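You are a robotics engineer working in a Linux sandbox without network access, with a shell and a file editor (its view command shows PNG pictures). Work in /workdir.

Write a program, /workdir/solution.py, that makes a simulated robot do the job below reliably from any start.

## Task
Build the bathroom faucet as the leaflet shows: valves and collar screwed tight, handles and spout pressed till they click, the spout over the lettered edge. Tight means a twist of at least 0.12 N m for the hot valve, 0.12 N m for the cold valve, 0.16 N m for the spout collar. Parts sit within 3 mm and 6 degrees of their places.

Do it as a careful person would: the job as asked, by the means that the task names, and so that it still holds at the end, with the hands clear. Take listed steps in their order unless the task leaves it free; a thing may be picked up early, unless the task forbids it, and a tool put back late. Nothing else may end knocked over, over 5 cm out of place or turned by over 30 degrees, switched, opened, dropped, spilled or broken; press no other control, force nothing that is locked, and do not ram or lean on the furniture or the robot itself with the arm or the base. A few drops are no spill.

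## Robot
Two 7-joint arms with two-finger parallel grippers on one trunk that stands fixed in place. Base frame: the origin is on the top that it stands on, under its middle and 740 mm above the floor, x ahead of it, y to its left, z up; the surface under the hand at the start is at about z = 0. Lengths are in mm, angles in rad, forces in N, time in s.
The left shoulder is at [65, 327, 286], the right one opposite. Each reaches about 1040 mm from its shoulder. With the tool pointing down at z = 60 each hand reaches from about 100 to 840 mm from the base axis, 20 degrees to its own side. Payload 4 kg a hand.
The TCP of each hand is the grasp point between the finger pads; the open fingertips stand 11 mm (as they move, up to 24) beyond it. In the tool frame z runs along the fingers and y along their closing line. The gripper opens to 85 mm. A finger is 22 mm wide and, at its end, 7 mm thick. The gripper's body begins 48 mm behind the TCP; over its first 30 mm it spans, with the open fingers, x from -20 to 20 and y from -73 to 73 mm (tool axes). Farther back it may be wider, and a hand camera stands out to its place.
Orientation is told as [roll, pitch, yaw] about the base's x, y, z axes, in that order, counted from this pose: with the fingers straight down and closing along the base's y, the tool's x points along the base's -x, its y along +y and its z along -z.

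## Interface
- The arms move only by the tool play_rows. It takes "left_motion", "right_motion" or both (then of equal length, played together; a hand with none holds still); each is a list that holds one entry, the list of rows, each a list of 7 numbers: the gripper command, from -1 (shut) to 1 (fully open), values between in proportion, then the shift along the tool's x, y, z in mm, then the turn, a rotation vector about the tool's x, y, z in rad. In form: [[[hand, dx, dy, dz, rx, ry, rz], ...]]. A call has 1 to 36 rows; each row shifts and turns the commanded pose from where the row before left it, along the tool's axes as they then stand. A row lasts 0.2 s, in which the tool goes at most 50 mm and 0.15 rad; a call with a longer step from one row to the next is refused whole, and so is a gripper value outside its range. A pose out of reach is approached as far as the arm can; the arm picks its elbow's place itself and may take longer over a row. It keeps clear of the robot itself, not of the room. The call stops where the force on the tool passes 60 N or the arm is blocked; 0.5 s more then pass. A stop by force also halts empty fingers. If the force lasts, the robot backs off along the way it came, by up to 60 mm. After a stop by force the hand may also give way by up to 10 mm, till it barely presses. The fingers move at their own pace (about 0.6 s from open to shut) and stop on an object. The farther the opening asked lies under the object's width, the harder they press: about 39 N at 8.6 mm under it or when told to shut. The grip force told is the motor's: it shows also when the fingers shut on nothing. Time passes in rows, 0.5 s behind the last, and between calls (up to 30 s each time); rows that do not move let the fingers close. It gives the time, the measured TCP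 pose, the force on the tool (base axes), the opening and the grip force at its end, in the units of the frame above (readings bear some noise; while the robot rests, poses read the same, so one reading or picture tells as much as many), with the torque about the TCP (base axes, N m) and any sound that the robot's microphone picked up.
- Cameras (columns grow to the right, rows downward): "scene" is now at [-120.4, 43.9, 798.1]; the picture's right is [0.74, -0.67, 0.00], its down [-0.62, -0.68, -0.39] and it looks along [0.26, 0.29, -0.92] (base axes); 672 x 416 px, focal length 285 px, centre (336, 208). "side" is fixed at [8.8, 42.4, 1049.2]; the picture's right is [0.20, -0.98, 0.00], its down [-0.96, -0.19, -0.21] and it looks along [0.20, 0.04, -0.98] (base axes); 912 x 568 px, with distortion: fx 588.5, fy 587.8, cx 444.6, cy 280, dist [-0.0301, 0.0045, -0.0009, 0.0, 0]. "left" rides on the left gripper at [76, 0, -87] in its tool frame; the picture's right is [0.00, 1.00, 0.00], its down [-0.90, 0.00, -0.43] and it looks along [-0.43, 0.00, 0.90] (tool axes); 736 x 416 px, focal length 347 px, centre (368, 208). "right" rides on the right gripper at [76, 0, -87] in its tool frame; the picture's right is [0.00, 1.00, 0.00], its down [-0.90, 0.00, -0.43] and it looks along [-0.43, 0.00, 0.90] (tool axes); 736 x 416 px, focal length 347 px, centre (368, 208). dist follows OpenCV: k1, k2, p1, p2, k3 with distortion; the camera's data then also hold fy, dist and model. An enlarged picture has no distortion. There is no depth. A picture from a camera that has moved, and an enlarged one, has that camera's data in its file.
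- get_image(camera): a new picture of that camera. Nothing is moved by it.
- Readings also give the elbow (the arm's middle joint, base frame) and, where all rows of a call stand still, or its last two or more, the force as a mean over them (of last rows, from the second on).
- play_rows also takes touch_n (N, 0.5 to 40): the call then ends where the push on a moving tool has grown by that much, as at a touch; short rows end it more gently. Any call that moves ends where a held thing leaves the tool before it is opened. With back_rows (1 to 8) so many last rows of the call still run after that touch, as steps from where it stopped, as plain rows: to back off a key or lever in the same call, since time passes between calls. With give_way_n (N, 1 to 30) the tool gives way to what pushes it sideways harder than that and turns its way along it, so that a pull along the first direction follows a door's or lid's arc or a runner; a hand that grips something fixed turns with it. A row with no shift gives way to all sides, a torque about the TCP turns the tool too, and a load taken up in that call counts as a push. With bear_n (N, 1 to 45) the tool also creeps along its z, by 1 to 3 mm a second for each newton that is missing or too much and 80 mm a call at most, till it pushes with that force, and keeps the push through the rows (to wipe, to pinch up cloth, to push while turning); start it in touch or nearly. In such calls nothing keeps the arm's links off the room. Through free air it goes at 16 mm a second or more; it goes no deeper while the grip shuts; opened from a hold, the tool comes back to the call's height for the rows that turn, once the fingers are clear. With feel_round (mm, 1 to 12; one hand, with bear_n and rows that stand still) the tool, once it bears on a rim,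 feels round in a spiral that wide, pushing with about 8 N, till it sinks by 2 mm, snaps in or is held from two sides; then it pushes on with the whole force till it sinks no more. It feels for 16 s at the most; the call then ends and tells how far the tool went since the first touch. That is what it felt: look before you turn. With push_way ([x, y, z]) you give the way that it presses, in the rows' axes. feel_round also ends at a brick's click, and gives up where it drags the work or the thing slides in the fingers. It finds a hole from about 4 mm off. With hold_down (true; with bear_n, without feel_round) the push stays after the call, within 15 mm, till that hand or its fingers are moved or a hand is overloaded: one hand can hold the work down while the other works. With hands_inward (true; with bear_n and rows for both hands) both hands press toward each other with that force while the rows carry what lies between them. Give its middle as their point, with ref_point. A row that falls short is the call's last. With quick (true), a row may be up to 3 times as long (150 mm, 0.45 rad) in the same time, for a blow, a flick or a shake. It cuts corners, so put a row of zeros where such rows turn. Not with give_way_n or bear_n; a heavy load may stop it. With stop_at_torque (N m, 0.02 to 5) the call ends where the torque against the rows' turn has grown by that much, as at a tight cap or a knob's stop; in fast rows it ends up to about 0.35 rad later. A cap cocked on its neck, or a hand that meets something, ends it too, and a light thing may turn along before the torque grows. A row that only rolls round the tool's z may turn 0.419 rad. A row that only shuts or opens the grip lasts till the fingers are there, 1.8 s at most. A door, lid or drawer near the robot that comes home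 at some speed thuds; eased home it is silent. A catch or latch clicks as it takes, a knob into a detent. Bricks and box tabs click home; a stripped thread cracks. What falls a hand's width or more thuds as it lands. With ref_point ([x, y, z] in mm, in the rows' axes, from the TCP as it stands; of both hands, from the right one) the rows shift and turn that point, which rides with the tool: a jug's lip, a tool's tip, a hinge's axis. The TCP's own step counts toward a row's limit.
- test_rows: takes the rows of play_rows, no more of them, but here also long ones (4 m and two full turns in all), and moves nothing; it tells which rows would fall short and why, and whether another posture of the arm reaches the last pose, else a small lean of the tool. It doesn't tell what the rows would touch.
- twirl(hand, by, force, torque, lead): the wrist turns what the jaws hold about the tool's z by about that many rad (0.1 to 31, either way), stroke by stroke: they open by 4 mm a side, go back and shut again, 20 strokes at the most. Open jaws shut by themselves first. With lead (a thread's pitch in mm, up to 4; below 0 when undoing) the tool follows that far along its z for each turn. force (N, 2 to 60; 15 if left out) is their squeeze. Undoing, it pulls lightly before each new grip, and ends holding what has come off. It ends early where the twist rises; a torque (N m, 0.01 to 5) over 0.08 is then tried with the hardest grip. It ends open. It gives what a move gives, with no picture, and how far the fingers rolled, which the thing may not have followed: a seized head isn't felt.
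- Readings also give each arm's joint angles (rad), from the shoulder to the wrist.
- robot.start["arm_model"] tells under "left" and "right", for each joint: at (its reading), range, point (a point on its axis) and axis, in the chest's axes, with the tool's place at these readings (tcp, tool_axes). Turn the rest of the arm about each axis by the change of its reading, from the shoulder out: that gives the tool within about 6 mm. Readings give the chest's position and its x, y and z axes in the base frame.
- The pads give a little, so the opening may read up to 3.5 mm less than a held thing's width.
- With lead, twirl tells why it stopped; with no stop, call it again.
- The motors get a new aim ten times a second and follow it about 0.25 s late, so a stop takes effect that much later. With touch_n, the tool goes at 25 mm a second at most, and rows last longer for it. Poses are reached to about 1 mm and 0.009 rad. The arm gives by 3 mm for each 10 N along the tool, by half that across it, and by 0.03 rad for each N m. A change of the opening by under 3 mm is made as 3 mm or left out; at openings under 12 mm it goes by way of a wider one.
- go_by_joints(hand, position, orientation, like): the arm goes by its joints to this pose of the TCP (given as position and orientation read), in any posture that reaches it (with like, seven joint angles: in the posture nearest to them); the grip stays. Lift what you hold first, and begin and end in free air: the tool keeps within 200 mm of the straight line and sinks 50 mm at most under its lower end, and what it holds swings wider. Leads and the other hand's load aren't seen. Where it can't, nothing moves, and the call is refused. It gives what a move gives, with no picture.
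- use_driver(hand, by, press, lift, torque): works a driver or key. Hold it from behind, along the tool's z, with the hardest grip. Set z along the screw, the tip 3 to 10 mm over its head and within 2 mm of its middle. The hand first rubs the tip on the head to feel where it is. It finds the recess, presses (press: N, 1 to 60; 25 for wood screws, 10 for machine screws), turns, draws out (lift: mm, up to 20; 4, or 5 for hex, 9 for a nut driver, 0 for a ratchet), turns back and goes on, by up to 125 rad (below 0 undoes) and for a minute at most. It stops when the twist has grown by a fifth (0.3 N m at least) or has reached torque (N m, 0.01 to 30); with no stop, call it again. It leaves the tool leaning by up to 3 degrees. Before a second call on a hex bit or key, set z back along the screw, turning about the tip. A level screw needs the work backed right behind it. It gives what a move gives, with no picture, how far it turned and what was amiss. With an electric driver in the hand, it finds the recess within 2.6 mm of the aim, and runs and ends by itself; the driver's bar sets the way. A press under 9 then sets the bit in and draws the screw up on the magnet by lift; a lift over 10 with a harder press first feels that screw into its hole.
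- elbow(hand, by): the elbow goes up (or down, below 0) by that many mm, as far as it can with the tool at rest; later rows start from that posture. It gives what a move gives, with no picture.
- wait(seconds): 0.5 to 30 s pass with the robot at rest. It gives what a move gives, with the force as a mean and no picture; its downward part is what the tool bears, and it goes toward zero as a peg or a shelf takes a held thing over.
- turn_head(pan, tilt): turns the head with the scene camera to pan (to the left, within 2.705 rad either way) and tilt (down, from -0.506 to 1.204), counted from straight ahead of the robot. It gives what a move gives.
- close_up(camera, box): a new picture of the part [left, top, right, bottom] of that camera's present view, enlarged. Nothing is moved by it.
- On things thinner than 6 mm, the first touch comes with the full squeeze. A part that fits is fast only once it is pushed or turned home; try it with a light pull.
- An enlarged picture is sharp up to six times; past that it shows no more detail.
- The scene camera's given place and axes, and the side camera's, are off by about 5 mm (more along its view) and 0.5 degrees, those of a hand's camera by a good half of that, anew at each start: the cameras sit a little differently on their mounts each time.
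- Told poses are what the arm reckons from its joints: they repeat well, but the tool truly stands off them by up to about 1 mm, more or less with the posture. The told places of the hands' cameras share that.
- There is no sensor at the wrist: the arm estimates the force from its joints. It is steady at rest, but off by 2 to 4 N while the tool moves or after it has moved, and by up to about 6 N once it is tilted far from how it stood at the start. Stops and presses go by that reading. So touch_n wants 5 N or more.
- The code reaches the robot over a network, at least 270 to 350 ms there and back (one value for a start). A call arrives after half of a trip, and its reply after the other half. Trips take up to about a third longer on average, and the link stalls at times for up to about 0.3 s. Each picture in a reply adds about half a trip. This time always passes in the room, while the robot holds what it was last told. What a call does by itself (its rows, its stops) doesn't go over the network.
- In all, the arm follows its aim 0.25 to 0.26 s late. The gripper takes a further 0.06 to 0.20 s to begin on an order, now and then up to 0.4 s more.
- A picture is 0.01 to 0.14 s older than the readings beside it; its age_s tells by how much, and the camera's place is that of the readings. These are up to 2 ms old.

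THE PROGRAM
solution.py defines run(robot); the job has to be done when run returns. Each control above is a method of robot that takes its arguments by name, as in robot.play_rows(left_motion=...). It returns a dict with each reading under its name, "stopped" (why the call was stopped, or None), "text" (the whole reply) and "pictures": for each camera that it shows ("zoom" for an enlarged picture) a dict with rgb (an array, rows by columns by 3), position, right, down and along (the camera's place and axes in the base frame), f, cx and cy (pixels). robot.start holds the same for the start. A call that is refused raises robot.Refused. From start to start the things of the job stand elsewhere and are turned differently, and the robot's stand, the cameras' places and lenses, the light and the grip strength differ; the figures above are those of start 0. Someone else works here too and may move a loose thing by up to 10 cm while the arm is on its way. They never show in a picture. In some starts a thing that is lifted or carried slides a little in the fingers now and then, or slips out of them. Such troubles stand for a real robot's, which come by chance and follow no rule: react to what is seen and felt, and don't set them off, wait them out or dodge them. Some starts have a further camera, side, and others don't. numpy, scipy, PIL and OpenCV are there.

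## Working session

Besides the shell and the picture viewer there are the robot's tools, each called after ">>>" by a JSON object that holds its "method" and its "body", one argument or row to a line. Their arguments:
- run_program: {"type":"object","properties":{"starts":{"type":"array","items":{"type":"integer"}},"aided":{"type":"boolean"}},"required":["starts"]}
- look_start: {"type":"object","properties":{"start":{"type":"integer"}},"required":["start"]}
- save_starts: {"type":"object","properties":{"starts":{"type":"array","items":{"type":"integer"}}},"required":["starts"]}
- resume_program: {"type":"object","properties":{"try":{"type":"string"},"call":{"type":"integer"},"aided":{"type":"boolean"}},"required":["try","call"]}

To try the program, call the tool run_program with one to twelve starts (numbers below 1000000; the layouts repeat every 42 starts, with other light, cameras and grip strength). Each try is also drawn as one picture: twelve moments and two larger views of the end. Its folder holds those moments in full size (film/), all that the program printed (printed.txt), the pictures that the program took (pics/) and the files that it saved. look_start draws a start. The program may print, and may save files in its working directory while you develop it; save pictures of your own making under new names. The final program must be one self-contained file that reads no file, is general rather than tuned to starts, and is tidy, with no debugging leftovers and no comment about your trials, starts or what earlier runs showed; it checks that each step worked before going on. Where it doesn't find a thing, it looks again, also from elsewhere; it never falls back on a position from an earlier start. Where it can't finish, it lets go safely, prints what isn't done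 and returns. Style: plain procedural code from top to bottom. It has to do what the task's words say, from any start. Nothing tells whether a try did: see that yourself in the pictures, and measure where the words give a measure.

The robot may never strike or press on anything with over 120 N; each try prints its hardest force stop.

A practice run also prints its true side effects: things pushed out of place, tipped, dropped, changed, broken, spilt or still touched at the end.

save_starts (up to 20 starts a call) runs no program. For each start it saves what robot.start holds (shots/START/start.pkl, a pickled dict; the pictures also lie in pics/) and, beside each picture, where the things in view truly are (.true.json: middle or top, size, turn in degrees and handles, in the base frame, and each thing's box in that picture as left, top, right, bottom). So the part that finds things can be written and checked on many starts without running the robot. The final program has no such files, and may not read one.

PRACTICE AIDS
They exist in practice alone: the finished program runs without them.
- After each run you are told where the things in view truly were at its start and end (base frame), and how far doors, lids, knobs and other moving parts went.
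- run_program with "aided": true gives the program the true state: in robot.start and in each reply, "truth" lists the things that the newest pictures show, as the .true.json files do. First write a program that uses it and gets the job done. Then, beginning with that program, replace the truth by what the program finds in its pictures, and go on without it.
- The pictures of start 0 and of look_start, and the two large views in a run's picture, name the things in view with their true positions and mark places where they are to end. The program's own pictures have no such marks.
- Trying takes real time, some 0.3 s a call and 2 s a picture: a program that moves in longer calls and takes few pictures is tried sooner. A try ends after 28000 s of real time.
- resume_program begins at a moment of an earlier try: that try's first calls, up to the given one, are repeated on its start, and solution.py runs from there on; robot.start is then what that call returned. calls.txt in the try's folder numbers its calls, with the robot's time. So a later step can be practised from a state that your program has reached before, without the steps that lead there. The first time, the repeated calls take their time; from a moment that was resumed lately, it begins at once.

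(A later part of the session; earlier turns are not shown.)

```bash
cd /workdir; sed -n 500,1000p solution.py
```

```text
def joints(hand):
    return np.array(S.now[hand + "_joint angles"], float)


def opening(hand):
    return S.now[hand + "_gripper_width"]


def force(hand):
    return np.array(S.now[hand + "_force"], float)


def tool_pose(hand):
    return frame(S.now[hand + "_position"],
                 Rotation.from_euler("xyz", S.now[hand + "_orientation"]).as_matrix() @ TOOL_DOWN)


def rows_through(hand, poses, step=45.0, turn=0.13):
    rows, at = [], S.aim[hand]
    for goal in poses:
        for pose in between(at, goal, step, turn):
            change = inverse(at) @ pose
            rows.append([S.grip[hand], *change[:3, 3].tolist(), *rotvec(change[:3, :3]).tolist()])
            at = pose
    return rows


def play(hand, rows, **options):
    """Play rows and keep track of the commanded pose; returns the last reply."""
    for first in range(0, len(rows), 36):
        reply = call("play_rows", **{hand + "_motion": [rows[first:first + 36]]}, **options)
        for row in rows[first:first + 36]:
            S.aim[hand] = S.aim[hand] @ frame(row[1:4], rot(row[4:]))
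        far, angle = gap(S.aim[hand], tool_pose(hand))
        if reply["stopped"] or "bear_n" in options or far > 6 or angle > 0.06:
            S.aim[hand] = tool_pose(hand)
        if reply["stopped"]:
            break
    return reply


def glide(hand, *poses, step=45.0, turn=0.13, **options):
    """Move the tool straight through the poses."""
    return play(hand, rows_through(hand, poses, step, turn), **options)


def set_opening(hand, width):
    S.grip[hand] = float(np.clip(2 * width / FULL_WIDTH - 1, -1, 1))
    return play(hand, [[S.grip[hand], 0, 0, 0, 0, 0, 0]])


def present_balls(hand):
    balls = hand_balls(opening(hand))
    if S.held and S.held.hand == hand:
        balls = np.vstack([balls, load_balls(S.held.name, S.held.in_tool)])
    return balls


def travel(hand, goal):
    """Go by the joints, round everything known, to a posture."""
    if len(S.bumps) > 2:
        raise Trouble("the arms keep meeting something unseen")
    for posture in route(hand, goal, present_balls(hand), things_about() + robot_about(hand) + S.fences + S.bumps):
        hop(hand, posture)


def go_by_joints(hand, posture):
    pose = forward(hand, posture)[0][0]
    reply = call("go_by_joints", hand=hand, position=pose[:3, 3].tolist(), like=posture.tolist(),
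                 orientation=Rotation.from_matrix(pose[:3, :3] @ TOOL_DOWN).as_euler("xyz").tolist())
    S.aim[hand] = tool_pose(hand) if reply["stopped"] else pose
    return reply["stopped"]


def hop(hand, posture, splits=3):
    """Go straight by the joints, in halves where the robot won't; if the arm meets something, back off and note it."""
    start = joints(hand)
    if np.abs(posture - start).max() < 0.004:
        return
    way = forward(hand, joint_line(start, posture, 0.1))[0]
    tcp = way[:, :3, 3]
    bulge = np.linalg.norm(tcp - np.linspace(tcp[0], tcp[-1], len(tcp)), axis=1).max()
    if not splits or (bulge < 130 and tcp[:, 2].min() > min(tcp[0, 2], tcp[-1, 2]) - 35):
        try:
            stopped = go_by_joints(hand, posture)
        except S.robot.Refused as refusal:
            if not splits:
                raise Trouble(f"the {hand} arm can't go there: {refusal}")
        else:
            if stopped and "left the tool" not in stopped:
                here = tool_pose(hand)[:3, 3]
                S.bumps += placed(frame(here + 70 * unit(tcp[-1] - here)), [(0, 0, -70, 70, 70, 70, 70)])
                go_by_joints(hand, start)
            if stopped:
                raise Trouble(f"the {hand} arm was stopped: {stopped}")
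            if np.linalg.norm(np.diff(forward(hand, [posture, joints(hand)])[1][:, 3], axis=0)) > 60:
                raise Trouble(f"the {hand} arm took another posture")
            return
    hop(hand, (start + posture) / 2, splits - 1)
    hop(hand, posture, splits - 1)


def park(hand):
    """Hold the arm up and back, out of the other's way and out of the head camera's view."""
    if not parked(hand):
        travel(hand, np.r_[PARKED[:6], math.copysign(PARKED[6], joints(hand)[6])])


def parked(hand):
    return np.abs(joints(hand) - PARKED)[:6].max() < 0.1


def go(stance):
    """Make room for the arm and bring it to the first pose of a planned way."""
    park(other(stance.hand))
    travel(stance.hand, stance.posture)


def begin(robot):
    S.robot, S.now, S.held, S.clicked, S.chance = robot, robot.start, None, False, 0
    S.things, S.last_seen, S.plates, S.toppled, S.done = {}, {}, {}, set(), []
    S.head_error, S.misses, S.fences, S.bumps = np.eye(4), [], [], []
    S.random = np.random.default_rng(0)
    S.arms = {hand: arm_model(hand) for hand in HANDS}
    S.posts = placed(np.eye(4), [(0, 0, -50, 720, 33, 33, 33)]
                     + [(*arm.shoulder[:2], -50, 290, 54, 54, 54) for arm in S.arms.values()])
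    S.offsets = {hand: [] for hand in HANDS}
    S.mount = {hand: MOUNT for hand in HANDS}
    S.aim = {hand: tool_pose(hand) for hand in HANDS}
    S.grip = {hand: 1.0 for hand in HANDS}


# ---------------------------------------------------------------- pictures and outlines

def view_of(picture):
    axes = Rotation.from_matrix(np.c_[picture["right"], picture["down"], picture["along"]]).as_matrix()
    return SimpleNamespace(pose=frame(picture["position"], axes), f=picture["f"], rgb=picture["rgb"], maps={},
                           middle=np.array([picture["cx"], picture["cy"]]) - 0.5, hiding=[],
                           clear=np.ones(picture["rgb"].shape[:2], np.uint8),
                           soft=cv2.GaussianBlur(picture["rgb"].astype(np.float32), (0, 0), 0.9))


def project(view, points):
    seen = (points - view.pose[:3, 3]) @ view.pose[:3, :3]
    return view.middle + view.f * seen[..., :2] / np.maximum(seen[..., 2:], 1.0)


def rays(view, pixels):
    seen = (np.asarray(pixels, float) - view.middle) / view.f
    return unit(np.concatenate([seen, np.ones_like(seen[..., :1])], -1) @ view.pose[:3, :3].T)


def in_picture(view, pixels, margin=3):
    return ((pixels > margin) & (pixels < np.array(view.rgb.shape[1::-1]) - 1 - margin)).all(-1)


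def snap(camera, point=None, radius=None):
    """A new picture, enlarged to show a ball about a point if one is given, and what of the robot is in it."""
    if point is None:
        view = view_of(call("get_image", camera=camera)["pictures"][camera])
    else:
        lens = S.robot.start["pictures"][camera]
        size = np.array(lens["rgb"].shape[1::-1], float)
        seen = apply(inverse(S.head if camera == "scene" else tool_pose(camera) @ S.mount[camera]), point)
        depth = max(seen[2], 40)
        half = size / 2 * np.clip(2 * radius * lens["f"] / depth / size[1], 1 / 6, 1)
        middle = np.clip((lens["cx"], lens["cy"]) + lens["f"] * seen[:2] / depth, half, size - half)
        box = np.r_[middle - half, middle + half].tolist()
        view = view_of(call("close_up", camera=camera, box=box)["pictures"]["zoom"])
    view.hiding = trunk_solids()
    for hand in HANDS:
        view.hiding += arm_solids(hand, joints(hand))[:2 if hand == camera else None]
    if camera == "scene":
        S.head, view.pose = view.pose, S.head_error @ view.pose
    else:
        # The told place of a hand's camera is steadier than the tool's reading, but stands off it a little.
        tool = view.pose @ inverse(MOUNT)
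        S.offsets[camera].append(S.now[camera + "_position"] - tool[:3, 3])
        view.tool = S.aim[camera] = moved(tool, np.mean(S.offsets[camera][:6], 0))
        view.pose = view.tool @ S.mount[camera]
        view.hiding += finger_solids(view.tool, opening(camera))
    return view


def ring(middle, radius, axes=(X, Y), span=2 * math.pi, step=2.2):
    count = max(12, int(radius * span / step))
    a = span * (np.arange(count)[:, None] + 0.5) / count
    return (middle + radius * (np.cos(a) * axes[0] + np.sin(a) * axes[1]), np.cos(a) * axes[1] - np.sin(a) * axes[0])


def line(a, b, step=2.2):
    a, b = np.array(a, float), np.array(b, float)
    count = max(2, int(np.linalg.norm(b - a) / step))
    return a + (b - a) * (np.arange(count)[:, None] + 0.5) / count, np.tile(unit(b - a), (count, 1))


def oblong(x0, x1, y0, y1, z, step=4.0):
    corners = [(x0, y0, z), (x1, y0, z), (x1, y1, z), (x0, y1, z)]
    return [line(corners[k - 1], corners[k], step) for k in range(4)]


def bars(kind):
    """A thing's round bars: colour, points and tangents along the middle, radius."""
    found = [(colour, *line((x, y, z0), (x, y, z1)), r) for colour, x, y, z0, z1, r in WALLS.get(kind, ())]
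    return found + [("grey", *ring(BEND_MIDDLE, BEND_RADIUS, (X, Z), math.pi, 3), 7.9)] * (kind == "spout")


@functools.cache
def edges(kind, rough=False):
    """Points, tangents and offsets of a thing's edges; the side of a bar is offset from its middle."""
    curves = [ring((x, y, z), r) for x, y, z, r in RIMS.get(kind, ())]
    if kind == "plate":
        curves += oblong(-56, -36, 50, 100, 18.2) + oblong(-56, -36, -100, -50, 18.2)
        curves += oblong(-65, 65, -130, 130, 17, 1.5) * rough
    if kind == "valve":
        corners = [rot(Z * k * math.pi / 3) @ X * HEX_CORNER for k in range(6)]
        curves += [line(corners[k - 1] + Z * z, corners[k] + Z * z, 3) for k in range(6) for z in (12, 28)]
        curves += [line(corner + Z * 12, corner + Z * 28, 3) for corner in corners]
    if kind.endswith("block"):
        _, _, _, top, hx, hy, _ = SOLIDS[kind][0]
        curves += oblong(-hx, hx, -hy, hy, top)
    if kind == "leaflet":
        slope = rot(Y * (LEAFLET_LEAN - math.pi / 2)).T
        curves += [(points @ slope, along @ slope) for points, along in oblong(0, 297, -210, 210, 0, 8)]
    curves = [(points, along, 0 * points[:, :1]) for points, along in curves]
    curves += [(points, along, 0 * points[:, :1] + side) for colour, points, along, r in bars(kind)
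               for side in (r, -r) if (kind, colour) != ("valve", "tint")]
    return [np.vstack(part)[::1 + rough * sum(map(len, part)) // 70] for part in zip(*curves)]


def outline(kind, eye):
    """Points and tangents along a thing's edges in its own frame, as seen from the eye."""
    points, along, offset = edges(kind)
    across = unit(np.cross(along, eye - points))
    toward = np.cross(across, along)
    share = np.minimum(np.abs(offset) / np.maximum(((eye - points) * toward).sum(1, keepdims=True), 1), 0.9)
    return points + np.abs(offset) * share * toward + offset * np.sqrt(1 - share ** 2) * across, along


def unhidden(points, eye, solids):
    """Which points the eye sees past the solids."""
    steps = np.array([1.2, 2.5, 4.5, 7, 10, 14, 19, 25, 32, 40, 50, 62, 76, 92])[:, None, None]
    return distance(solids, points + steps * unit(eye - points)).min(0) > -0.45


def finger_solids(tool, width):
    tip = fingertip(width)
    return placed(tool, [(0, s * (width / 2 + dy), tip - z0, tip - z1, hx, hy, 0) for s in (1, -1)
                         for dy, z0, z1, hx, hy in ((3.7, 40, 0, 12, 4.2), (14, 75, 36, 19, 15))])


def find_edges(view, points, tangents, reach):
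    """For each model point: the nearest edge across its curve, the normal there, a weight, and pixels per mm."""
    pixels = project(view, points)
    along = unit(project(view, points + 0.2 * tangents) - pixels)
    normal = along[:, ::-1] * (1, -1)
    scale = view.f / np.maximum((points - view.pose[:3, 3]) @ view.pose[:3, 2], 1)
    most = int(np.clip(reach * np.median(scale), 3, 80)) + 1
    steps = np.arange(-most - 1, most + 2)
    profile = 0
    for aside in (-1.5, 0, 1.5):
        at = (pixels[:, None] + steps[:, None] * normal[:, None] + aside * along[:, None]).astype(np.float32)
        profile = profile + cv2.remap(view.soft, at, None, cv2.INTER_LINEAR, borderMode=cv2.BORDER_REPLICATE) / 3
    slope = np.linalg.norm(profile[:, 2:] - profile[:, :-2], axis=2) / 2
    peaks = (slope[:, 1:-1] >= slope[:, 2:]) & (slope[:, 1:-1] >= slope[:, :-2])
    merit = peaks * np.sqrt(slope[:, 1:-1]) * np.exp(-0.5 * (steps[2:-2] / (0.7 * most)) ** 2)
    best, each = merit.argmax(1) + 1, np.arange(len(points))
    a, b, c = slope[each, best - 1], slope[each, best], slope[each, best + 1]
    offset = np.clip(steps[1:-1][best] + 0.5 * (a - c) / np.minimum(a - 2 * b + c, -1e-6), -most, most)
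    weight = in_picture(view, pixels) * (merit.max(1) > 0) * np.clip((b - 1.5) / 5, 0, 1)
    return pixels + normal * offset[:, None], normal, weight, scale


def nudge(x):
    return frame(x[:3], rot(x[3:6]))


def fit(name, views, pose, spread, reaches=(3, 2, 1.2, 0.8, 0.5), screens=(), mount_spread=None):
    """Lay a thing's outline on the edges in the views.

    The pose may change by about `spread` (shift along and turn about the base axes); with mount_spread the
    camera may move on its mount too.  Gives the pose, the share of the outline that lies on edges, and the
    camera's move."""
    kind = kind_of(name)
    spread = np.r_[spread, np.zeros(6) if mount_spread is None else mount_spread]
    free, x = np.flatnonzero(spread), np.zeros(12)
    pivot = middle_of(name, pose)

    def state(x):
        return (moved(turned(pose, x[3:6], pivot), x[:3]),
                [SimpleNamespace(**{**vars(view), "pose": view.pose @ nudge(x[6:])}) for view in views])

    def misses(x):
        now, cameras = state(x)
        return np.concatenate([((project(camera, apply(now, points)) - at) * normal).sum(1) / scale
                               for camera, (points, at, normal, _, scale) in zip(cameras, matches)])

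    for reach in reaches:
        now, cameras = state(x)
        matches, whole = [], 0
        for camera in cameras:
            eye = camera.pose[:3, 3]
            points, tangents = outline(kind, apply(inverse(now), eye))
            at = apply(now, points)
            seen = unhidden(at, eye, solids_of(name, now))
            whole += seen.sum()
            seen &= unhidden(at, eye, screens) & (look_up(camera, camera.clear, project(camera, at))[1] > 0)
            seen[0] |= not seen.any()
            points, tangents = points[seen], tangents[seen]
            matches.append((points, *find_edges(camera, apply(now, points), tangents @ now[:3, :3].T, reach)))
        miss, sure = misses(x), np.concatenate([match[3] for match in matches])
        slopes = np.stack([(misses(x + 1e-3 * spread[k] * np.eye(12)[k]) - miss) * 1e3 for k in free], 1)
        step = np.zeros(len(free))
        for tight in (1, 0.6, 0.4, 0.3, 0.3):
            weight = sure / (1 + ((miss + slopes @ step) / (tight * reach)) ** 2) ** 2 / (0.4 * reach + 0.3) ** 2
            step = -np.linalg.solve(slopes.T @ (slopes * weight[:, None]) + np.eye(len(free)),
                                    slopes.T @ (weight * miss) + x[free] / spread[free])
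        x[free] += step * spread[free]
    close = np.abs(miss + slopes @ step) < 0.3 + 0.25 / np.concatenate([match[4] for match in matches])
    return SimpleNamespace(pose=state(x)[0], match=(close * sure).sum() / max(len(sure), 0.6 * whole),
                           mount=nudge(x[6:]))


# ---------------------------------------------------------------- finding things in a picture

def ramp(x, low, high):
    return np.clip((x - low) / (high - low), 0, 1)


def colour_map(view, colour):
    """How well each pixel fits a colour, from 0 to 1."""
    if colour not in view.maps:
        hue, saturation, value = cv2.split(cv2.cvtColor(view.soft, cv2.COLOR_RGB2HSV))
        red, green, blue = cv2.split(view.soft + 4)
        table = ramp(1 - (red + blue) / (2 * green), 0.06, 0.13)
        plain = (1 - table) * ramp(saturation, 0.5, 0.35)
        if colour in HUES:
            middle, width = HUES[colour]
            fits = ramp(np.abs((hue - middle + 180) % 360 - 180), width + 4, width - 4) * ramp(saturation, 0.24, 0.36)
        elif colour == "table":
            fits = table * (hue > 70) * (hue < 175) * (saturation < 0.5)
        elif colour == "black":
            fits = np.maximum(ramp(value, 45, 30), plain * ramp(value, 120, 80))
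        elif colour == "dull":
            fits = np.maximum(colour_map(view, "black"), colour_map(view, "grey"))
        elif colour == "dark":
            fits = ramp(value, 90, 60)
        else:
            fits = plain * ramp(value, 35, 60)
        view.maps[colour] = fits
    return view.maps[colour]


def edge_field(view, blur):
    """The doubled direction of the edges near each pixel, of length 1 where there is one clear edge."""
    blur = 1.3 ** round(math.log(max(blur, 0.8), 1.3))
    if blur not in view.maps:
        soft = cv2.GaussianBlur(view.soft, (0, 0), 0.35 * blur)
        gx, gy = (cv2.Sobel(soft, -1, k, 1 - k) / 8 for k in (1, 0))
        xx, yy, xy = (cv2.GaussianBlur(g.sum(2), (0, 0), 0.7 * blur) for g in (gx * gx, gy * gy, gx * gy))
        view.maps[blur] = np.dstack([yy - xx, -2 * xy]) / (xx + yy + 40 / blur ** 1.3)[..., None]
    return view.maps[blur]


def cover_up(view, solids, outlined=()):
    """Note which pixels are not taken up by the solids, nor by the edges of the outlined ones."""
    view.clear = np.ones(view.rgb.shape[:2], np.uint8)
    a = (np.arange(12)[:, None] + 0.5) * math.pi / 6
    around = np.c_[np.cos(a), np.sin(a)]
    for k, (pose, (hx, hy, hz, r)) in enumerate([*solids, *outlined]):
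        rim = np.sign(around) * (hx - r, hy - r) + r * around
        points = apply(pose, [[(x, y, z) for x, y in rim] for z in np.linspace(-hz, hz, 7)])
        depth, pixels = (points - view.pose[:3, 3]) @ view.pose[:3, 2], project(view, points).astype(np.int32)
        if k < len(solids) and (depth > 15).sum() > 2:
            cv2.fillConvexPoly(view.clear, cv2.convexHull(pixels[depth > 15]), 0)
        elif depth.min() > 15:
            cv2.polylines(view.clear, pixels[::6], True, 0, round(view.f * (4 / depth.mean() + 0.006)))
    return view


def look_up(view, image, pixels):
    """The image's values at the pixels, and which of them are in clear sight."""
    x, y = (np.clip(pixels[..., k] + 0.5, 0, n - 1).astype(int) for k, n in enumerate(view.clear.shape[::-1]))
    return image[y, x], view.clear[y, x] * in_picture(view, pixels, 1)


@functools.cache
def patches(name):
    """Coloured points on a thing: colour, points, the axes of their faces or bars, radius of the bar."""
    kind = kind_of(name)
    found = [(colour, ring((x, y, z), r, step=99)[0][::2], np.tile(Z * way, (6, 1)), 0)
             for colour, x, y, z, r, way in FACES.get(kind, ())]
    found += [(colour, points[1::2], along[1::2], r) for colour, points, along, r in bars(kind)]
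    tint = "red" if name.startswith("hot") else "blue"
    return [(tint if colour == "tint" else colour, *rest) for colour, *rest in found]


def upper_patches(name, poses):
    """For each patch: its colour, its points at each pose, and which of them face up."""
    for colour, points, axes, radius in patches(name):
        rise = poses[:, 2, :3] @ axes.T
        at = poses[:, None, :3, 3] + points @ poses[:, :3, :3].transpose(0, 2, 1) + 0.8 * radius * Z
        yield colour, at, np.abs(rise) < 0.6 if radius else rise > 0.6


def colour_score(name, view, poses):
    """How well the colours of the upper faces fit, for each pose; it falls where much is out of sight."""
    sums = {}
    for colour, at, upper in upper_patches(name, poses):
        fits, seen = look_up(view, colour_map(view, colour), project(view, at))
        sums[colour] = sums.get(colour, 0) + np.array([fits * seen * upper, seen * upper, upper]).sum(2)
    fits, seen, upper = np.array(list(sums.values())).transpose(1, 0, 2)
    return (fits / np.maximum(seen, 0.6 * upper + 1e-6)).sum(0) / np.maximum((upper > 0).sum(0), 1)


def edge_fits(name, view, poses, grain, curves=None):
    """For each pose and point of the outline: how well the edges run along it, whether it is seen, its pixel."""
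    points, along, offset = curves or edges(kind_of(name), True)
    seen = (inverse(view.pose) @ poses).transpose(0, 2, 1)
    points, along = seen[:, None, 3, :3] + points @ seen[:, :3, :3], along @ seen[:, :3, :3]
    depth = np.maximum(points[..., 2:], 1)
    along = unit(along[..., :2] - along[..., 2:] * points[..., :2] / depth)
    pixels = view.middle + view.f * (points[..., :2] + offset * along[..., ::-1] * (1, -1)) / depth
    field, seen = look_up(view, edge_field(view, 0.6 * grain * view.f / np.median(depth)), pixels)
    x, y = along.transpose(2, 0, 1)
    return (field[..., 0] * (x * x - y * y) + field[..., 1] * 2 * x * y) * seen, seen, pixels


def edge_score(name, view, poses, grain, curves=None):
    fits, seen, _ = edge_fits(name, view, poses, grain, curves)
    return fits.sum(1) / np.maximum(seen.sum(1), 0.7 * seen.shape[1])


def attitudes(name, toppled):
    """Poses over the origin in which the thing is set out, and those in which it may lie after a fall."""
    kind = kind_of(name)
    headings = [flat(0, 0, a) for a in np.arange(GRAINS[kind][1]) * 2 * math.pi / GRAINS[kind][1]]
    if kind not in GRIPS:
        return headings
    grip = GRIPS[kind]
    middle, on_side = frame((0, 0, -grip.height)), frame((0, 0, grip.width / 2 - (kind == "valve") * 1.7))
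    if kind == "spout":
        rolls = [frame((0, 0, 10.5), rot(X * a)) @ middle for a in (math.pi / 2, -math.pi / 2)]
        return [turn @ pose for turn in headings for pose in [frame(Z * 5)] + rolls * toppled]
    lying = [turn @ on_side @ frame(axes=rot(Y * (math.pi / 2 - 0.08 * (kind == "rod")))) @ middle for turn in headings]
    if kind == "valve":
        rolls = [flat(0, 0, a) for a in (0, 0.35, 0.7)]
        leaning = [turn @ frame(Z * 16, rot(Y * 1.12)) @ middle @ roll for turn in headings for roll in rolls]
        return rolls * toppled + lying + leaning
    if kind == "rod":
        return [frame(Z * 4)] + lying * toppled
    return [np.eye(4)] + ([frame(Z * SOLIDS[kind][0][3], rot(X * math.pi))] + lying) * toppled


def guesses(name, view, within):
    """Poses at which the thing's colours fit the picture; `within` tells at which points it may be."""
    grain, found, spots = GRAINS[kind_of(name)][0], [], {}
    eye, supports = view.pose[:3, 3], things_about([*PARTS, "leaflet", "wall"])
    for level, pose in itertools.product(LEVELS if name in S.toppled else [0], attitudes(name, name in S.toppled)):
        pose = moved(pose, Z * level)
        colour, at = next((c, at[upper]) for c, at, upper in upper_patches(name, pose[None]) if upper.any())
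        anchor = at[len(at) // 2]
        key = colour, round(anchor[2]), level
        if key not in spots:
            step = max(1, int(0.5 * grain * view.f / max(eye[2], 100)))
            fits = cv2.dilate(colour_map(view, colour), np.ones((2 * step + 1,) * 2)) * view.clear
            ways = rays(view, np.argwhere(fits[::step, ::step] > 0.5)[:, ::-1] * step)
            ways = ways[ways[:, 2] < -0.3]
            points = eye + ways * (anchor[2] - eye[2]) / ways[:, 2:]
            points = grain * np.unique((points[:, :2] / grain).round(), axis=0)
            under = np.c_[points, np.full(len(points), level)]
            spots[key] = points[within(under) & ((distance(supports, under) < 12) | (level == 0))]
        poses = np.tile(pose, (len(spots[key]), 1, 1))
        poses[:, :2, 3] += spots[key] - anchor[:2]
        if 0.2 < pose[2, 2] < 0.8:
            poses = poses[distance(supports, poses[:, :3, 3] + 36 * pose[:3, 2] - 10 * Z) < 6]
        fits = colour_score(name, view, poses) * possible(name, poses)
        found.append((poses[fits > 0.55], fits[fits > 0.55]))
    poses, fits = (np.concatenate(part) for part in zip(*found))
    best = np.argsort(-fits)[:12000]
    return poses[best], fits[best]


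def shortlist(name, poses, scores, count, apart):
    """The best poses that differ from each other."""
    marks = np.array([(0, 0, 0), (0, 0, 30), (0, 30 * (name not in ROUND), 0)])
    marks = poses[:, None, :3, 3] + marks @ poses[:, :3, :3].transpose(0, 2, 1)
    chosen = []
    while len(chosen) < count and len(scores) and scores.max() > 0.1:
        chosen.append(poses[scores.argmax()])
        scores = scores * (np.abs(marks - marks[scores.argmax()]).max((1, 2)) > apart)
    return chosen


def shown_edges(name, view, pose, screens=()):
    """The edges that neither the thing itself nor the screens hide at this pose."""
    kind, eye = kind_of(name), view.pose[:3, 3]
    if kind == "plate":
        return edges(kind, True)
    if kind in ("rod", "spout") and pose[2, 2] > 0.9 and "spout block" in S.things:
```

```bash
cd /workdir; sed -n 1000,1520p solution.py
```

```text
    if kind in ("rod", "spout") and pose[2, 2] > 0.9 and "spout block" in S.things:
        screens = [*screens, *solids_of("spout block", S.things["spout block"])]
    points = apply(pose, outline(kind, apply(inverse(pose), eye))[0])
    seen = unhidden(points, eye, [*solids_of(name, pose), *screens])
    seen[0] |= not seen.any()
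    return [part[seen][::1 + seen.sum() // 110] for part in edges(kind)]


def nudged(pose, steps, pivot):
    """The pose after each of the steps: a shift, and a turn about the pivot."""
    changes = np.tile(np.eye(4), (len(steps), 1, 1))
    changes[:, :3, :3] = Rotation.from_rotvec(steps[:, 3:]).as_matrix()
    changes[:, :3, 3] = pivot + steps[:, :3]
    return changes @ moved(pose, -pivot)


def shake(name, view, pose, spread, grain):
    """Improve a rough pose by trying many near it, ever closer; it rises along the line of sight."""
    curves, pivot = shown_edges(name, view, pose), middle_of(name, pose)
    sight = view.pose[:3, 3] - pivot
    slope = sight / sight[2] - Z
    mean, spread = np.zeros(6), np.array(spread, float)
    for blur in (1.3, 1, 0.8, 0.6, 0.5):
        steps = mean + spread * S.random.normal(size=(150, 6)) * (np.arange(150) > 0)[:, None]
        poses = nudged(pose, steps + steps[:, 2:3] * np.r_[slope, 0, 0, 0], pivot)
        scores = edge_score(name, view, poses, blur * grain, curves) * colour_score(name, view, poses)
        best = steps[np.argsort(-scores)[:10]]
        mean, spread = best.mean(0), 0.7 * best.std(0) + 0.25 * spread
    return poses[scores.argmax()]


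def judge(name, view, found):
    """Give a fit its quality, from 0 to 1, by its edges and colours.

    A stout part needs edges on all sides, and a lying rod the same ground on both."""
    kind, poses = kind_of(name), found.pose[None]
    curves = shown_edges(name, view, found.pose)
    fits, seen, pixels = (part[0] for part in edge_fits(name, view, poses, 0.5 * GRAINS[kind][0], curves))
    found.colour, found.edge = colour_score(name, view, poses)[0], fits.sum() / max(seen.sum(), 0.7 * len(seen))
    found.quality = (found.match + found.edge) / 2 * ramp(found.colour, 0.35, 0.85)
    if kind in GRIPS and GRIPS[kind].stands:
        side = (np.arctan2(*(pixels - (pixels.min(0) + pixels.max(0)) / 2).T) // (math.pi / 4)).astype(int) % 8
        sides = sorted(fits[side == k].sum() / seen[side == k].sum() for k in range(8) if seen[side == k].sum() > 1)
        found.quality *= len(sides) > 3 and ramp(np.mean(sides[:len(sides) // 2]), 0, 0.35)
    if kind == "rod" and found.pose[2, 2] < 0.9:
        stem, aside = apply(found.pose, line(Z * 5, Z * 50)[0]), 9 * unit(np.cross(found.pose[:3, 2], Z))
        ground = colour_map(view, "table")
        one, two = (look_up(view, ground, project(view, stem + s * aside))[0].mean() for s in (1, -1))
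        found.quality *= ramp(abs(one - two), 0.7, 0.3)
    return found


def settle(name, view, pose):
    """Fit a rough pose to the picture: resting flat if that fits, else also raised or leaning."""
    grain, headings = GRAINS[kind_of(name)]
    turn = (name not in ROUND or "valve" in name or abs(pose[2, 2]) < 0.95) * 3 / headings
    screens, fits = things_about([name, "wall"]), []
    tries = (5 if name == "spout" else 3) if name in S.toppled else 2 if kind_of(name) == "valve" else 1
    for rise, tilt in [(0, 0), (3, 0.2), (10, 0.25), (6, 0.15), (6, 0.15)][:tries]:
        if len(fits) > 2:
            pose = max(fits, key=lambda found: found.match + found.edge).pose
        spread = np.array([grain, grain, rise + 0.5, tilt, tilt, turn])
        rough = shake(name, view, pose, spread, grain)
        found = judge(name, view, fit(name, [view], rough, spread, (0.6 * grain, 1.2, 0.8, 0.5), screens))
        if rise:
            found.quality -= 0.3 * tilt + ((load_balls(name, found.pose) @ (0, 0, 1, -0.9)).min() < -5)
        fits.append(found)
        if found.quality > 0.55:
            break
    return max(fits, key=lambda found: found.quality)


def track(name, view, pose, spread, pivot, screens=()):
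    """The best fit near a known pose, by the edges alone: glare may wash out the colours."""
    poses = nudged(pose, S.random.normal(size=(8000, 6)) * spread * S.random.uniform(0.2, 1.3, (8000, 1)), pivot)
    scores = edge_score(name, view, poses, 0.9, shown_edges(name, view, pose, screens))
    spread = np.minimum(spread, (1.5, 1.5, 2.5, 0.04, 0.04, 0.03))
    fits = [fit(name, [view], each, spread, (1, 0.8, 0.6, 0.5, 0.4), screens)
            for each in [pose] + shortlist(name, poses, scores, 12, 2)]
    return max(fits, key=lambda found: found.match + 0.04 * (found is fits[0]))


def spot(name, view, within):
    """The best fit of the thing in the picture, clear of the other things, or None."""
    tall = [s for thing in ("leaflet", "spout") if thing != name and thing in S.things
            for s in solids_of(thing, S.things[thing])]
    cover_up(view, view.hiding + tall)
    if name in S.toppled:
        # Lying parts are easily mistaken for lines of the plate and the leaflet.
        labels, slabs = (placed(S.things["plate"], solids) for solids in (LABELS, SOLIDS["plate"][:3]))
        cover_up(view, view.hiding + tall + labels, slabs + labels + tall[:1])
    poses, scores = guesses(name, view, within)
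    grain = GRAINS[kind_of(name)][0]
    for k in range(0, len(poses), 3000):
        scores[k:k + 3000] *= edge_score(name, view, poses[k:k + 3000], grain)
    groups, count = [scores], 3
    if name in S.toppled:
        # The many likenesses on the chrome plate must not crowd out what lies beside it.
        over = distance(slabs, middle_of(name, poses) * (1, 1, 0)) < 15
        groups, count = [scores * over, scores * ~over], 6
    fits = [settle(name, view, pose) for group in groups for pose in shortlist(name, poses, group, count, 3 * grain)]
    return max((f for f in fits if possible(name, f.pose[None])[0]), key=lambda found: found.quality, default=None)


def misses_at(name, poses):
    """How often the part was sought in vain at each pose."""
    middles = middle_of(name, poses)
    return sum(np.linalg.norm(middles - place, axis=-1) < 20 for thing, place in S.misses if thing == name)


def possible(name, poses):
    """Which poses are not taken by another thing; rod and spout stand only in their block, or a fallen rod on end."""
    others = things_about([name, "wall"] + (["plate", *BLOCKS] if name in PARTS else list(PARTS)))
    height = MIDDLES.get(kind_of(name), (0, 0, 20))[2]
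    feet, core = poses[:, :3, 3], poses[:, :3, 3] + height * poses[:, :3, 2]
    free = (distance(others, core) > 7) & (misses_at(name, poses) < 2)
    if name in PARTS:
        fixed = solids_of("plate", S.things["plate"]) + trunk_solids()
        free &= distance(fixed, core) > min(GRIPS[kind_of(name)].width / 2, height) - 5
    if name in ("rod", "spout") and "spout block" in S.things:
        stands = np.linalg.norm(np.abs(apply(inverse(S.things["spout block"]), feet)) - BLOCK_HOLE, axis=1) < 18
        if name == "rod" and name in S.toppled:
            stands |= (feet[:, 2] < 10) & (distance(things_about([name]), feet + 8 * Z) > 3)
        free &= stands | (poses[:, 2, 2] < 0.9)
    if name == "leaflet":
        free &= poses[:, :3, 0] @ S.things["plate"][:3, 0] > 0.93
    return free


# ---------------------------------------------------------------- choosing grasps and rests

def backed(pose, by=HOVER):
    return pose @ frame((0, 0, -by))


def seat(name, height):
    """The part's pose over its place on the plate, at this height."""
    return S.things["plate"] @ flat(SEATS[name].x, SEATS[name].y, math.pi * (name == "spout"), height)


def holds(name, pose):
    """Where the part can be gripped: each a grip, and a frame whose z is the bar that the jaws close across.

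    It is fitted by the first; the others serve to get a lying part out of a tight spot."""
    kind = kind_of(name)
    if abs(pose[2, 2]) > 0.7 or kind == "rod":
        return [(GRIPS[kind], pose)]
    if kind == "spout":
        bends = [pose @ frame(BEND_MIDDLE, rot(Y * a)) @ frame(-BEND_RADIUS * X) for a in (0.9, 1.57, 2.3)]
        return [(GRIPS["lying spout"], pose)] + [(GRIPS["bend"], bend) for bend in bends]
    length = SOLIDS[kind][-1][3]
    across = frame(apply(pose, Z * length / 2), rot(turn_onto(Z, np.cross(pose[:3, 2], Z))))
    return [(GRIPS[kind], pose), (SimpleNamespace(height=0, width=length, lowest=-99), across)]


def grasp_of(grip, bar, closing, lean):
    """The tool pose for a hold, closing along a level direction and leaning about it."""
    axis, axes = bar[:3, 2], rot(closing * lean) @ np.c_[np.cross(closing, -Z), closing, -Z]
    tip = apply(bar, (0, 0, grip.height)) + 10 * axes[:, 2]
    tip += axis * max(0, grip.lowest - (tip - bar[:3, 3]) @ axis + 11 * abs(axes[:, 0] @ axis)) * (axis[2] > -0.5)
    tip += Z * max(0, 2.2 - tip[2] + 11 * abs(axes[2, 0]))
    return frame(tip - fingertip(grip.width) * axes[:, 2], axes)


def closings(name, pose):
    """Level directions along which the jaws can close on the part, in groups that grip it alike."""
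    if abs(pose[2, 2]) < (0.9 if name == "spout" else 0.99):
        return [[s * unit(np.cross(pose[:3, 2], Z))] for s in (1, -1)]
    if name == "spout":
        return [[s * unit(pose[:3, 1] * (1, 1, 0))] for s in (1, -1)]
    return [[rot(Z * a) @ Y for a in TURNS]]


def in_grasp(name, pose, tool):
    """The part in the tool frame; a round part is given the turn that puts its y along the tool's y, or else x."""
    held = inverse(tool) @ pose
    return held if name == "spout" else held @ flat(0, 0, heading(held[int(abs(held[1, 2]) < 0.7), :2]) - math.pi / 2)


def stance(hand, paths, balls, solids):
    """The best of several tool paths for one hand, with its posture and cost, or None."""
    paths = [path for path in map(np.array, paths) if in_reach(hand, path).all()]
    if not paths:
        return None
    paths = np.array(paths)
    free = tool_clearance(paths.reshape(-1, 4, 4), balls, solids).reshape(len(paths), -1).min(1)
    reach = paths[:, 1, :3, 3] - S.arms[hand].wrist * paths[:, 1, :3, 2] - S.arms[hand].shoulder
    facing = (paths[:, 1, :3, 0] * unit(reach * (1, 1, 0))).sum(1)
    costs = 1 / (1 + np.maximum(free, 0)) + 0.1 * np.abs(facing) + np.abs(np.linalg.norm(reach, axis=1) - 500) / 500
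    costs += S.chance * S.random.random(len(costs))
    found = []
    for k in [k for k in np.argsort(costs) if free[k] > 0][:16]:
        best = best_posture(hand, paths[k], balls, solids)
        if best:
            found.append(SimpleNamespace(hand=hand, above=paths[k, 0], at=paths[k, 1], path=paths[k], posture=best[0],
                                         cost=costs[k] + best[1] + 0.15 * parked(hand) + S.chance * S.random.random()))
        if len(found) == 3:
            break
    return min(found, key=lambda f: f.cost, default=None)


def surroundings(hand, name):
    return things_about([name]) + robot_about(hand, PARKED) + S.bumps


def either_hand(name, paths, balls):
    """The better of the two hands' stances for work on this part, or None."""
    found = [stance(hand, paths, balls, surroundings(hand, name)) for hand in HANDS]
    return min(filter(None, found), key=lambda f: f.cost, default=None)


def lift_for(name):
    return 45 if name in ("rod", "spout") else 22


def fit_for_fitting(grip, pose, tool):
    """Whether the tool is near enough to the part's axis, without the camera seeing a long part end-on."""
    sight = angle_between(pose[:3, 2], (tool @ MOUNT)[:3, 3] - apply(pose, Z * grip.height))
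    return angle_between(pose[:3, 2], -tool[:3, 2]) <= grip.slant and sight >= grip.sight


def picks(name, pose, to_fit):
    """The ways to take the part where it is: all, or those by which it can be fitted."""
    tilt, solids = angle_between(pose[:3, 2], Z), {hand: surroundings(hand, name) for hand in HANDS}
    for hold, (grip, bar) in enumerate(holds(name, pose)[:1 if to_fit else None]):
        leans = LEANS[:7 if hold else None] + (tilt, -tilt) * (0.14 < tilt < 0.9)
        for lean, group in itertools.product(leans, closings(name, bar)):
            tools = [grasp_of(grip, bar, closing, lean) for closing in group]
            palm = distance(solids_of(name, pose), apply(tools[0], [(x, 0, -62) for x in (-15, 0, 15)])).min()
            for hand in HANDS if palm > 20 and (not to_fit or fit_for_fitting(grip, pose, tools[0])) else ():
                paths = [[backed(tool), tool, moved(tool, Z * lift_for(name))] for tool in tools]
                pick = stance(hand, paths, hand_balls(grip.width + JAW_ROOM), solids[hand])
                if pick:
                    pick.in_tool, pick.grip, pick.hold, pick.lean = in_grasp(name, pose, pick.at), grip, hold, lean
                    hides_its_end = name == "spout" and to_fit and pick.in_tool[0, 0] > 0.3
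                    pick.cost += abs(lean) + 2 * lean ** 2 + 0.3 * (hold > 0) + 2 * hides_its_end
                    yield pick


def set_down(name, pick, poses, rise):
    """The best way to bring the part, held as in this pick, straight down to one of the poses, or None."""
    tools = [tool for tool in np.array(poses) @ inverse(pick.in_tool) if tool[2, 2] < -0.3]
    place = stance(pick.hand, [[moved(tool, Z * rise), tool] for tool in tools],
                   hand_balls(pick.grip.width + JAW_ROOM), surroundings(pick.hand, name))
    if place:
        lean = angle_between(place.at[:3, 2], -Z)
        place.cost += lean + 2 * lean ** 2
    return place


def spun(name, pose):
    """The poses that serve as well for this part; a spout taken off the table may go in askew, to be turned later."""
    turns = TURNS if name != "spout" else SWIVELS if name in S.toppled else [0]
    return [pose @ flat(0, 0, a) for a in turns]


def seat_poses(name):
    """The poses at which the part is let go in its place, and the height from which it comes down."""
    return spun(name, seat(name, SEATS[name].rest)), SEATS[name].entry - SEATS[name].rest + 20


def rests(name):
    """Poses on free table where the part can be put down to be taken anew; each as a list of equals."""
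    spots = table_spots(30, 130) + 20 * Z
    room = distance(things_about([name]) + trunk_solids(), spots)
    reach = np.array([np.abs(np.linalg.norm(spots - arm.shoulder, axis=1) - 500) for arm in S.arms.values()])
    chosen = []
    for k in np.argsort(reach.min(0) / 4 + reach.max(0) / 8 - np.minimum(room, 90) - np.minimum(spots[:, 0], 250) / 2):
        if room[k] > 45 + 45 * (name == "spout") and all(np.linalg.norm(spots[k] - c) > 100 for c in chosen):
            chosen.append(spots[k])
    for x, y, _ in chosen[:4] if GRIPS[kind_of(name)].stands else ():
        yield spun(name, flat(x, y))
    lying = [pose for pose in attitudes(name, True) if abs(pose[2, 2]) < 0.2]
    for x, y, _ in chosen[:4]:
        for pose in S.random.permutation(lying)[:14]:
            pose = moved(pose, (x, y, 0))
            yield [pose] if name == "spout" else [pose, pose @ flat(0, 0, math.pi)]


def best_way(name, options, poses, rise):
    """The cheapest of the first few picks from which the part can be set down at one of the poses, or None."""
    ways = []
    for pick in options:
        place = set_down(name, pick, poses, rise)
        if place:
            ways.append(SimpleNamespace(pick=pick, cost=pick.cost + place.cost, rests=[]))
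        if len(ways) == (8 if kind_of(name) in ("valve", "spout") else 2):
            break
    return min(ways, key=lambda way: way.cost, default=None)


def straight_way(name, pose):
    return best_way(name, picks(name, pose, True), *seat_poses(name))


def drag_shifts(name, pose):
    """Level shifts that leave the part freer for the jaws without running it into something, the best first."""
    grip, others = holds(name, pose)[0][0], things_about([name]) + trunk_solids()
    balls, hand = load_balls(name, pose), hand_balls(grip.width + JAW_ROOM)
    tools = np.array([grasp_of(grip, pose, closing, lean) for group in closings(name, pose)
                      for closing in group[::3] for lean in LEANS[:7]])

    def merit(shift):
        gaps = [(distance(others, balls[:, :3] + t * shift) - balls[:, 3]).min() for t in np.linspace(0, 2, 9)]
        free = [tool_clearance(moved(tools, t * shift), hand, others) for t in (0.7, 1.5)]
        edge = not on_table((pose[:3, 3] + 2 * shift)[None], 40)[0]
        return (np.log(np.exp(np.minimum(free, 0) / 6).sum()) + min(min(gaps[:6]) - min(gaps[0], 3), 0)
                - 5 * edge + (0.1 + S.chance / 2) * S.random.random())

    return sorted((rot(Z * a) @ X * 45 for a in TURNS), key=merit, reverse=True)


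def leads_on(name, rest):
    """Whether the part can go on from a rest: to its place, or if it is a stout one that lies, onto its foot."""
    if GRIPS[kind_of(name)].stands and rest[2, 2] < 0.5:
        return any(pick.in_tool[2, 2] < -0.66 for pick in picks(name, rest, False))
    return straight_way(name, rest) is not None


def way_by_rest(name, pose):
    """A way to a rest on the table from which the part can go on to its place, or None."""
    options = sorted(picks(name, pose, False), key=lambda pick: pick.cost)
    for poses in rests(name) if options else ():
        able = [pick for pick in options if ((np.array(poses) @ inverse(pick.in_tool))[:, 2, 2] < -0.55).any()]
        if able and leads_on(name, poses[0]):
            way = best_way(name, able, poses, 45)
            if way:
                way.rests = [poses]
                return way
    return None


# ---------------------------------------------------------------- looking for things

def on_table(points, margin=10):
    place = apply(inverse(S.things["plate"]), points)[:, :2]
    return ((place > S.table[0] + margin) & (place < S.table[1] - margin)).all(1)


def table_spots(step, margin):
    """A grid on the table, as far as the arms reach."""
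    low, high = S.table + [[margin], [-margin]]
    spots = apply(S.things["plate"], [(x, y, 0) for x in np.arange(low[0], high[0], step)
                                      for y in np.arange(low[1], high[1], step)])
    return spots[np.min([np.linalg.norm(spots - arm.shoulder, axis=1) for arm in S.arms.values()], 0) < 850]


def near(point, radius):
    return lambda points: np.linalg.norm((points - point)[:, :2], axis=1) < radius


def in_sight(eye, points, solids):
    """Which points the eye sees past big things."""
    along = np.linspace(0.03, 0.85, 24)[:, None, None]
    return distance(solids, points + along * (eye - points)).min(0) > 0


def notice(name, view, within=on_table, least=SURE):
    """Note where the thing is, if the picture shows it."""
    found = spot(name, view, within)
    if found and found.quality > least:
        S.things[name], S.last_seen[name] = found.pose, middle_of(name, found.pose)
        return True
    return False


def missing():
    """What is still to be found; the plain grey covers come last, as other things may pass for them."""
    names = [name for name in (*BLOCKS, "spout", *ROUND) if name not in S.things]
    return sorted(names, key=lambda name: "cover" in name)


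def notice_missing(names, view):
    """Look for these things in the picture, rod and spout by way of their block; tells whether all parts are found."""
    if "spout block" not in names and {"rod", "spout"} & set(names):
        notice("spout block", view, least=0.5)
    for name in names:
        by_block = name == "rod" and "spout block" in S.things
        if not (by_block and notice(name, view, near(S.things["spout block"][:3, 3], 60))):
            notice(name, view)
    return all(name in S.things or name in BLOCKS for name in names)


def measure_table(view):
    """The table's edges in the plate's frame; the wall is taken to stand at the far one."""
    top = cv2.morphologyEx((colour_map(view, "table") > 0.5).astype(np.uint8), cv2.MORPH_OPEN, np.ones((3, 3)))
    pixels = np.argwhere(top)
    pieces, ways = cv2.connectedComponents(top)[1][tuple(pixels.T)], rays(view, pixels[:, ::-1])
    points = view.pose[:3, 3] + ways * view.pose[2, 3] / np.maximum(-ways[:, 2:], 0.05)
    points = apply(inverse(S.things["plate"]), points)[:, :2]
    points = points[np.isin(pieces, pieces[np.linalg.norm(points, axis=1) < 400])]
    S.table = np.percentile(points, [0.1, 99.7], axis=0)
    (near_edge, right), (far_edge, left) = S.table
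    S.things["wall"] = S.things["plate"] @ frame(X * far_edge)
    S.fences = placed(S.things["plate"], [(x, y, 0, 250, 1000, 1000, 0)
                                          for x, y in ((near_edge - 1100, 0), (0, right - 1100), (0, left + 1100))])


def find_plate():
    """Find plate, table and leaflet with the head alone, before an arm moves."""
    for pan in (None, 0, 0.8, -0.8, 0.4, -0.4):
        if pan is not None:
            call("turn_head", pan=pan, tilt=1.15)
        view = snap("scene")
        if notice("plate", view, near(np.zeros(3), 900), 0.15):
            rough = S.things.pop("plate")[:3, 3]
            if notice("plate", snap("scene", rough, 170), near(rough, 40), 0.33):
                measure_table(view)
                notice("leaflet", view)
                return
    raise Trouble("the plate is not to be seen")


def head_views(about):
    """Enlarged pictures from the head that cover the table, the nearest to a point first."""
    for hand in HANDS:
        park(hand)
    call("turn_head", pan=0.0, tilt=1.15)
    wide, spots = snap("scene"), table_spots(40, 20)
    spots = spots[in_picture(wide, project(wide, spots), 15)]
    while len(spots):
        nearest = spots[np.linalg.norm(spots - about, axis=1).argmin()]
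        point = spots[np.linalg.norm(spots - nearest, axis=1) < 230].mean(0)
        view = snap("scene", point, 220)
        yield view
        spots = spots[~in_picture(view, project(view, spots), 35) & (spots != nearest).any(1)]


def viewpoints(hand, point, far, tips):
    """Postures, with their costs, from which the hand's camera has the point in the middle of its picture."""
    solids, found = surroundings(hand, None), []
    for tip in tips:
        for yaw in TURNS[::2]:
            tool = frame(axes=rot(Z * yaw) @ TOOL_DOWN @ rot(Y * tip))
            tool = moved(tool, point - apply(tool @ MOUNT, (0, 0, far)))
            tall = [solid for solid in solids if distance([solid], point[None])[0] > 15]
            if in_sight((tool @ MOUNT)[:3, 3], point[None], tall)[0]:
                found += filter(None, [best_posture(hand, [tool], present_balls(hand) + (0, 0, 0, 10), solids)])
        if len(found) > 3:
            break
    return found


def look_at(point, far, chance=0.0, tips=(0.44, 0.1, 0.75, -0.2)):
    """Bring a hand's camera over the point and tell which; chance varies the choice of the viewpoint."""
    options = [SimpleNamespace(hand=hand, posture=posture,
                               cost=cost + 0.5 * parked(hand) + (chance + S.chance) * S.random.random())
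               for hand in HANDS for posture, cost in viewpoints(hand, point, far, tips)]
    for option in sorted(options, key=lambda option: option.cost)[:4]:
        with contextlib.suppress(Trouble):
            go(option)
            return option.hand
    return None


def hand_views(about, seen):
    """Pictures from the hands of what the views so far did not show, then of the whole table anew."""
    for chance in (0, 3):
        spots = table_spots(30, 20) + 12 * Z
        spots = spots[distance(trunk_solids() + things_about(PARTS), spots) > 8]
        for _ in range(9):
            for view in seen:
                solids = view.hiding + things_about(["wall"])
                hidden = [~in_sight(view.pose[:3, 3], spots + shift, solids) for shift in ring(0, 15)[0][::3]]
                spots = spots[~in_picture(view, project(view, spots), 25) | np.any(hidden, 0)]
            if not len(spots):
                break
            apart = np.linalg.norm(spots[:, None] - spots, axis=2)
            point = spots[((apart < 130) @ np.exp(-np.linalg.norm(spots - about, axis=1) / 130)).argmax()]
            spots, hand, seen = spots[np.linalg.norm(spots - point, axis=1) > 50], look_at(point, 340, chance), []
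            if hand:
                seen = [snap(hand)]
                yield seen[0]
        seen = []


def fit_mount(views):
    """The plate's pose and the camera's move on its mount that agree with all the views."""
    screens, rows, places = things_about(["plate"]), [], []
    for view in views:
        rough = shake("plate", cover_up(view, view.hiding), S.things["plate"], (9, 9, 4, 0, 0, 0.02), 5)
        found = fit("plate", [view], rough, (3, 3, 3, 0, 0, 0.02), (2.5, 2, 1.2, 0.8), screens)
        rows.append(found.match ** 2 * np.c_[X, Y, -view.pose[:3, :3]])
        places.append(found.match ** 2 * (found.pose[:3, 3] - S.things["plate"][:3, 3]))
    x, y, *shift = np.linalg.lstsq(np.vstack([*rows, 0.02 * np.eye(5)]), np.r_[(*places, [0] * 5)], rcond=None)[0]
    for view in views:
        view.pose = view.pose @ frame(shift)
    rough = moved(S.things["plate"], (x, y, -S.things["plate"][2, 3]))
    found = fit("plate", views, rough, (3, 3, 0, 0, 0, 0.02), (3, 2, 1.2, 0.8, 0.5, 0.5), screens,
                (3, 3, 5, 0.006, 0.006, 0.006))
    found.mount = frame(shift) @ found.mount
    return found


def calibrate(hand):
    """Find how the hand's camera truly sits, and the plate's exact place, from pictures taken all round it."""
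    park(other(hand))
    point = apply(S.things["plate"], (-10, 0, 40))
    for far in (270, 310, 240):
        round_it = sorted((q for q, _ in viewpoints(hand, point, far, (0, 0.3, -0.3, 0.5))), key=lambda q: q[6])
        views = []
        for k in np.unique(np.linspace(0, len(round_it) - 1, 4).round().astype(int)) if round_it else ():
            with contextlib.suppress(Trouble):
                travel(hand, round_it[k])
                views.append(snap(hand, point, 95))
        found = views and fit_mount(views)
        if found and found.match > 0.4:
            if not S.plates:
                S.head_error = found.pose @ inverse(S.things["plate"])
                S.things = {name: S.head_error @ pose for name, pose in S.things.items()}
            S.plates[hand], S.mount[hand] = found.pose, S.mount[hand] @ found.mount
            return


def near_views(point, far, count):
    """Pictures of a place from the hands, enlarged and whole, from several sides."""
    for k in range(count):
        hand = look_at(point, far, 3 * (k > 0))
        if hand:
            yield snap(hand, point, 110)
            yield snap(hand)
```

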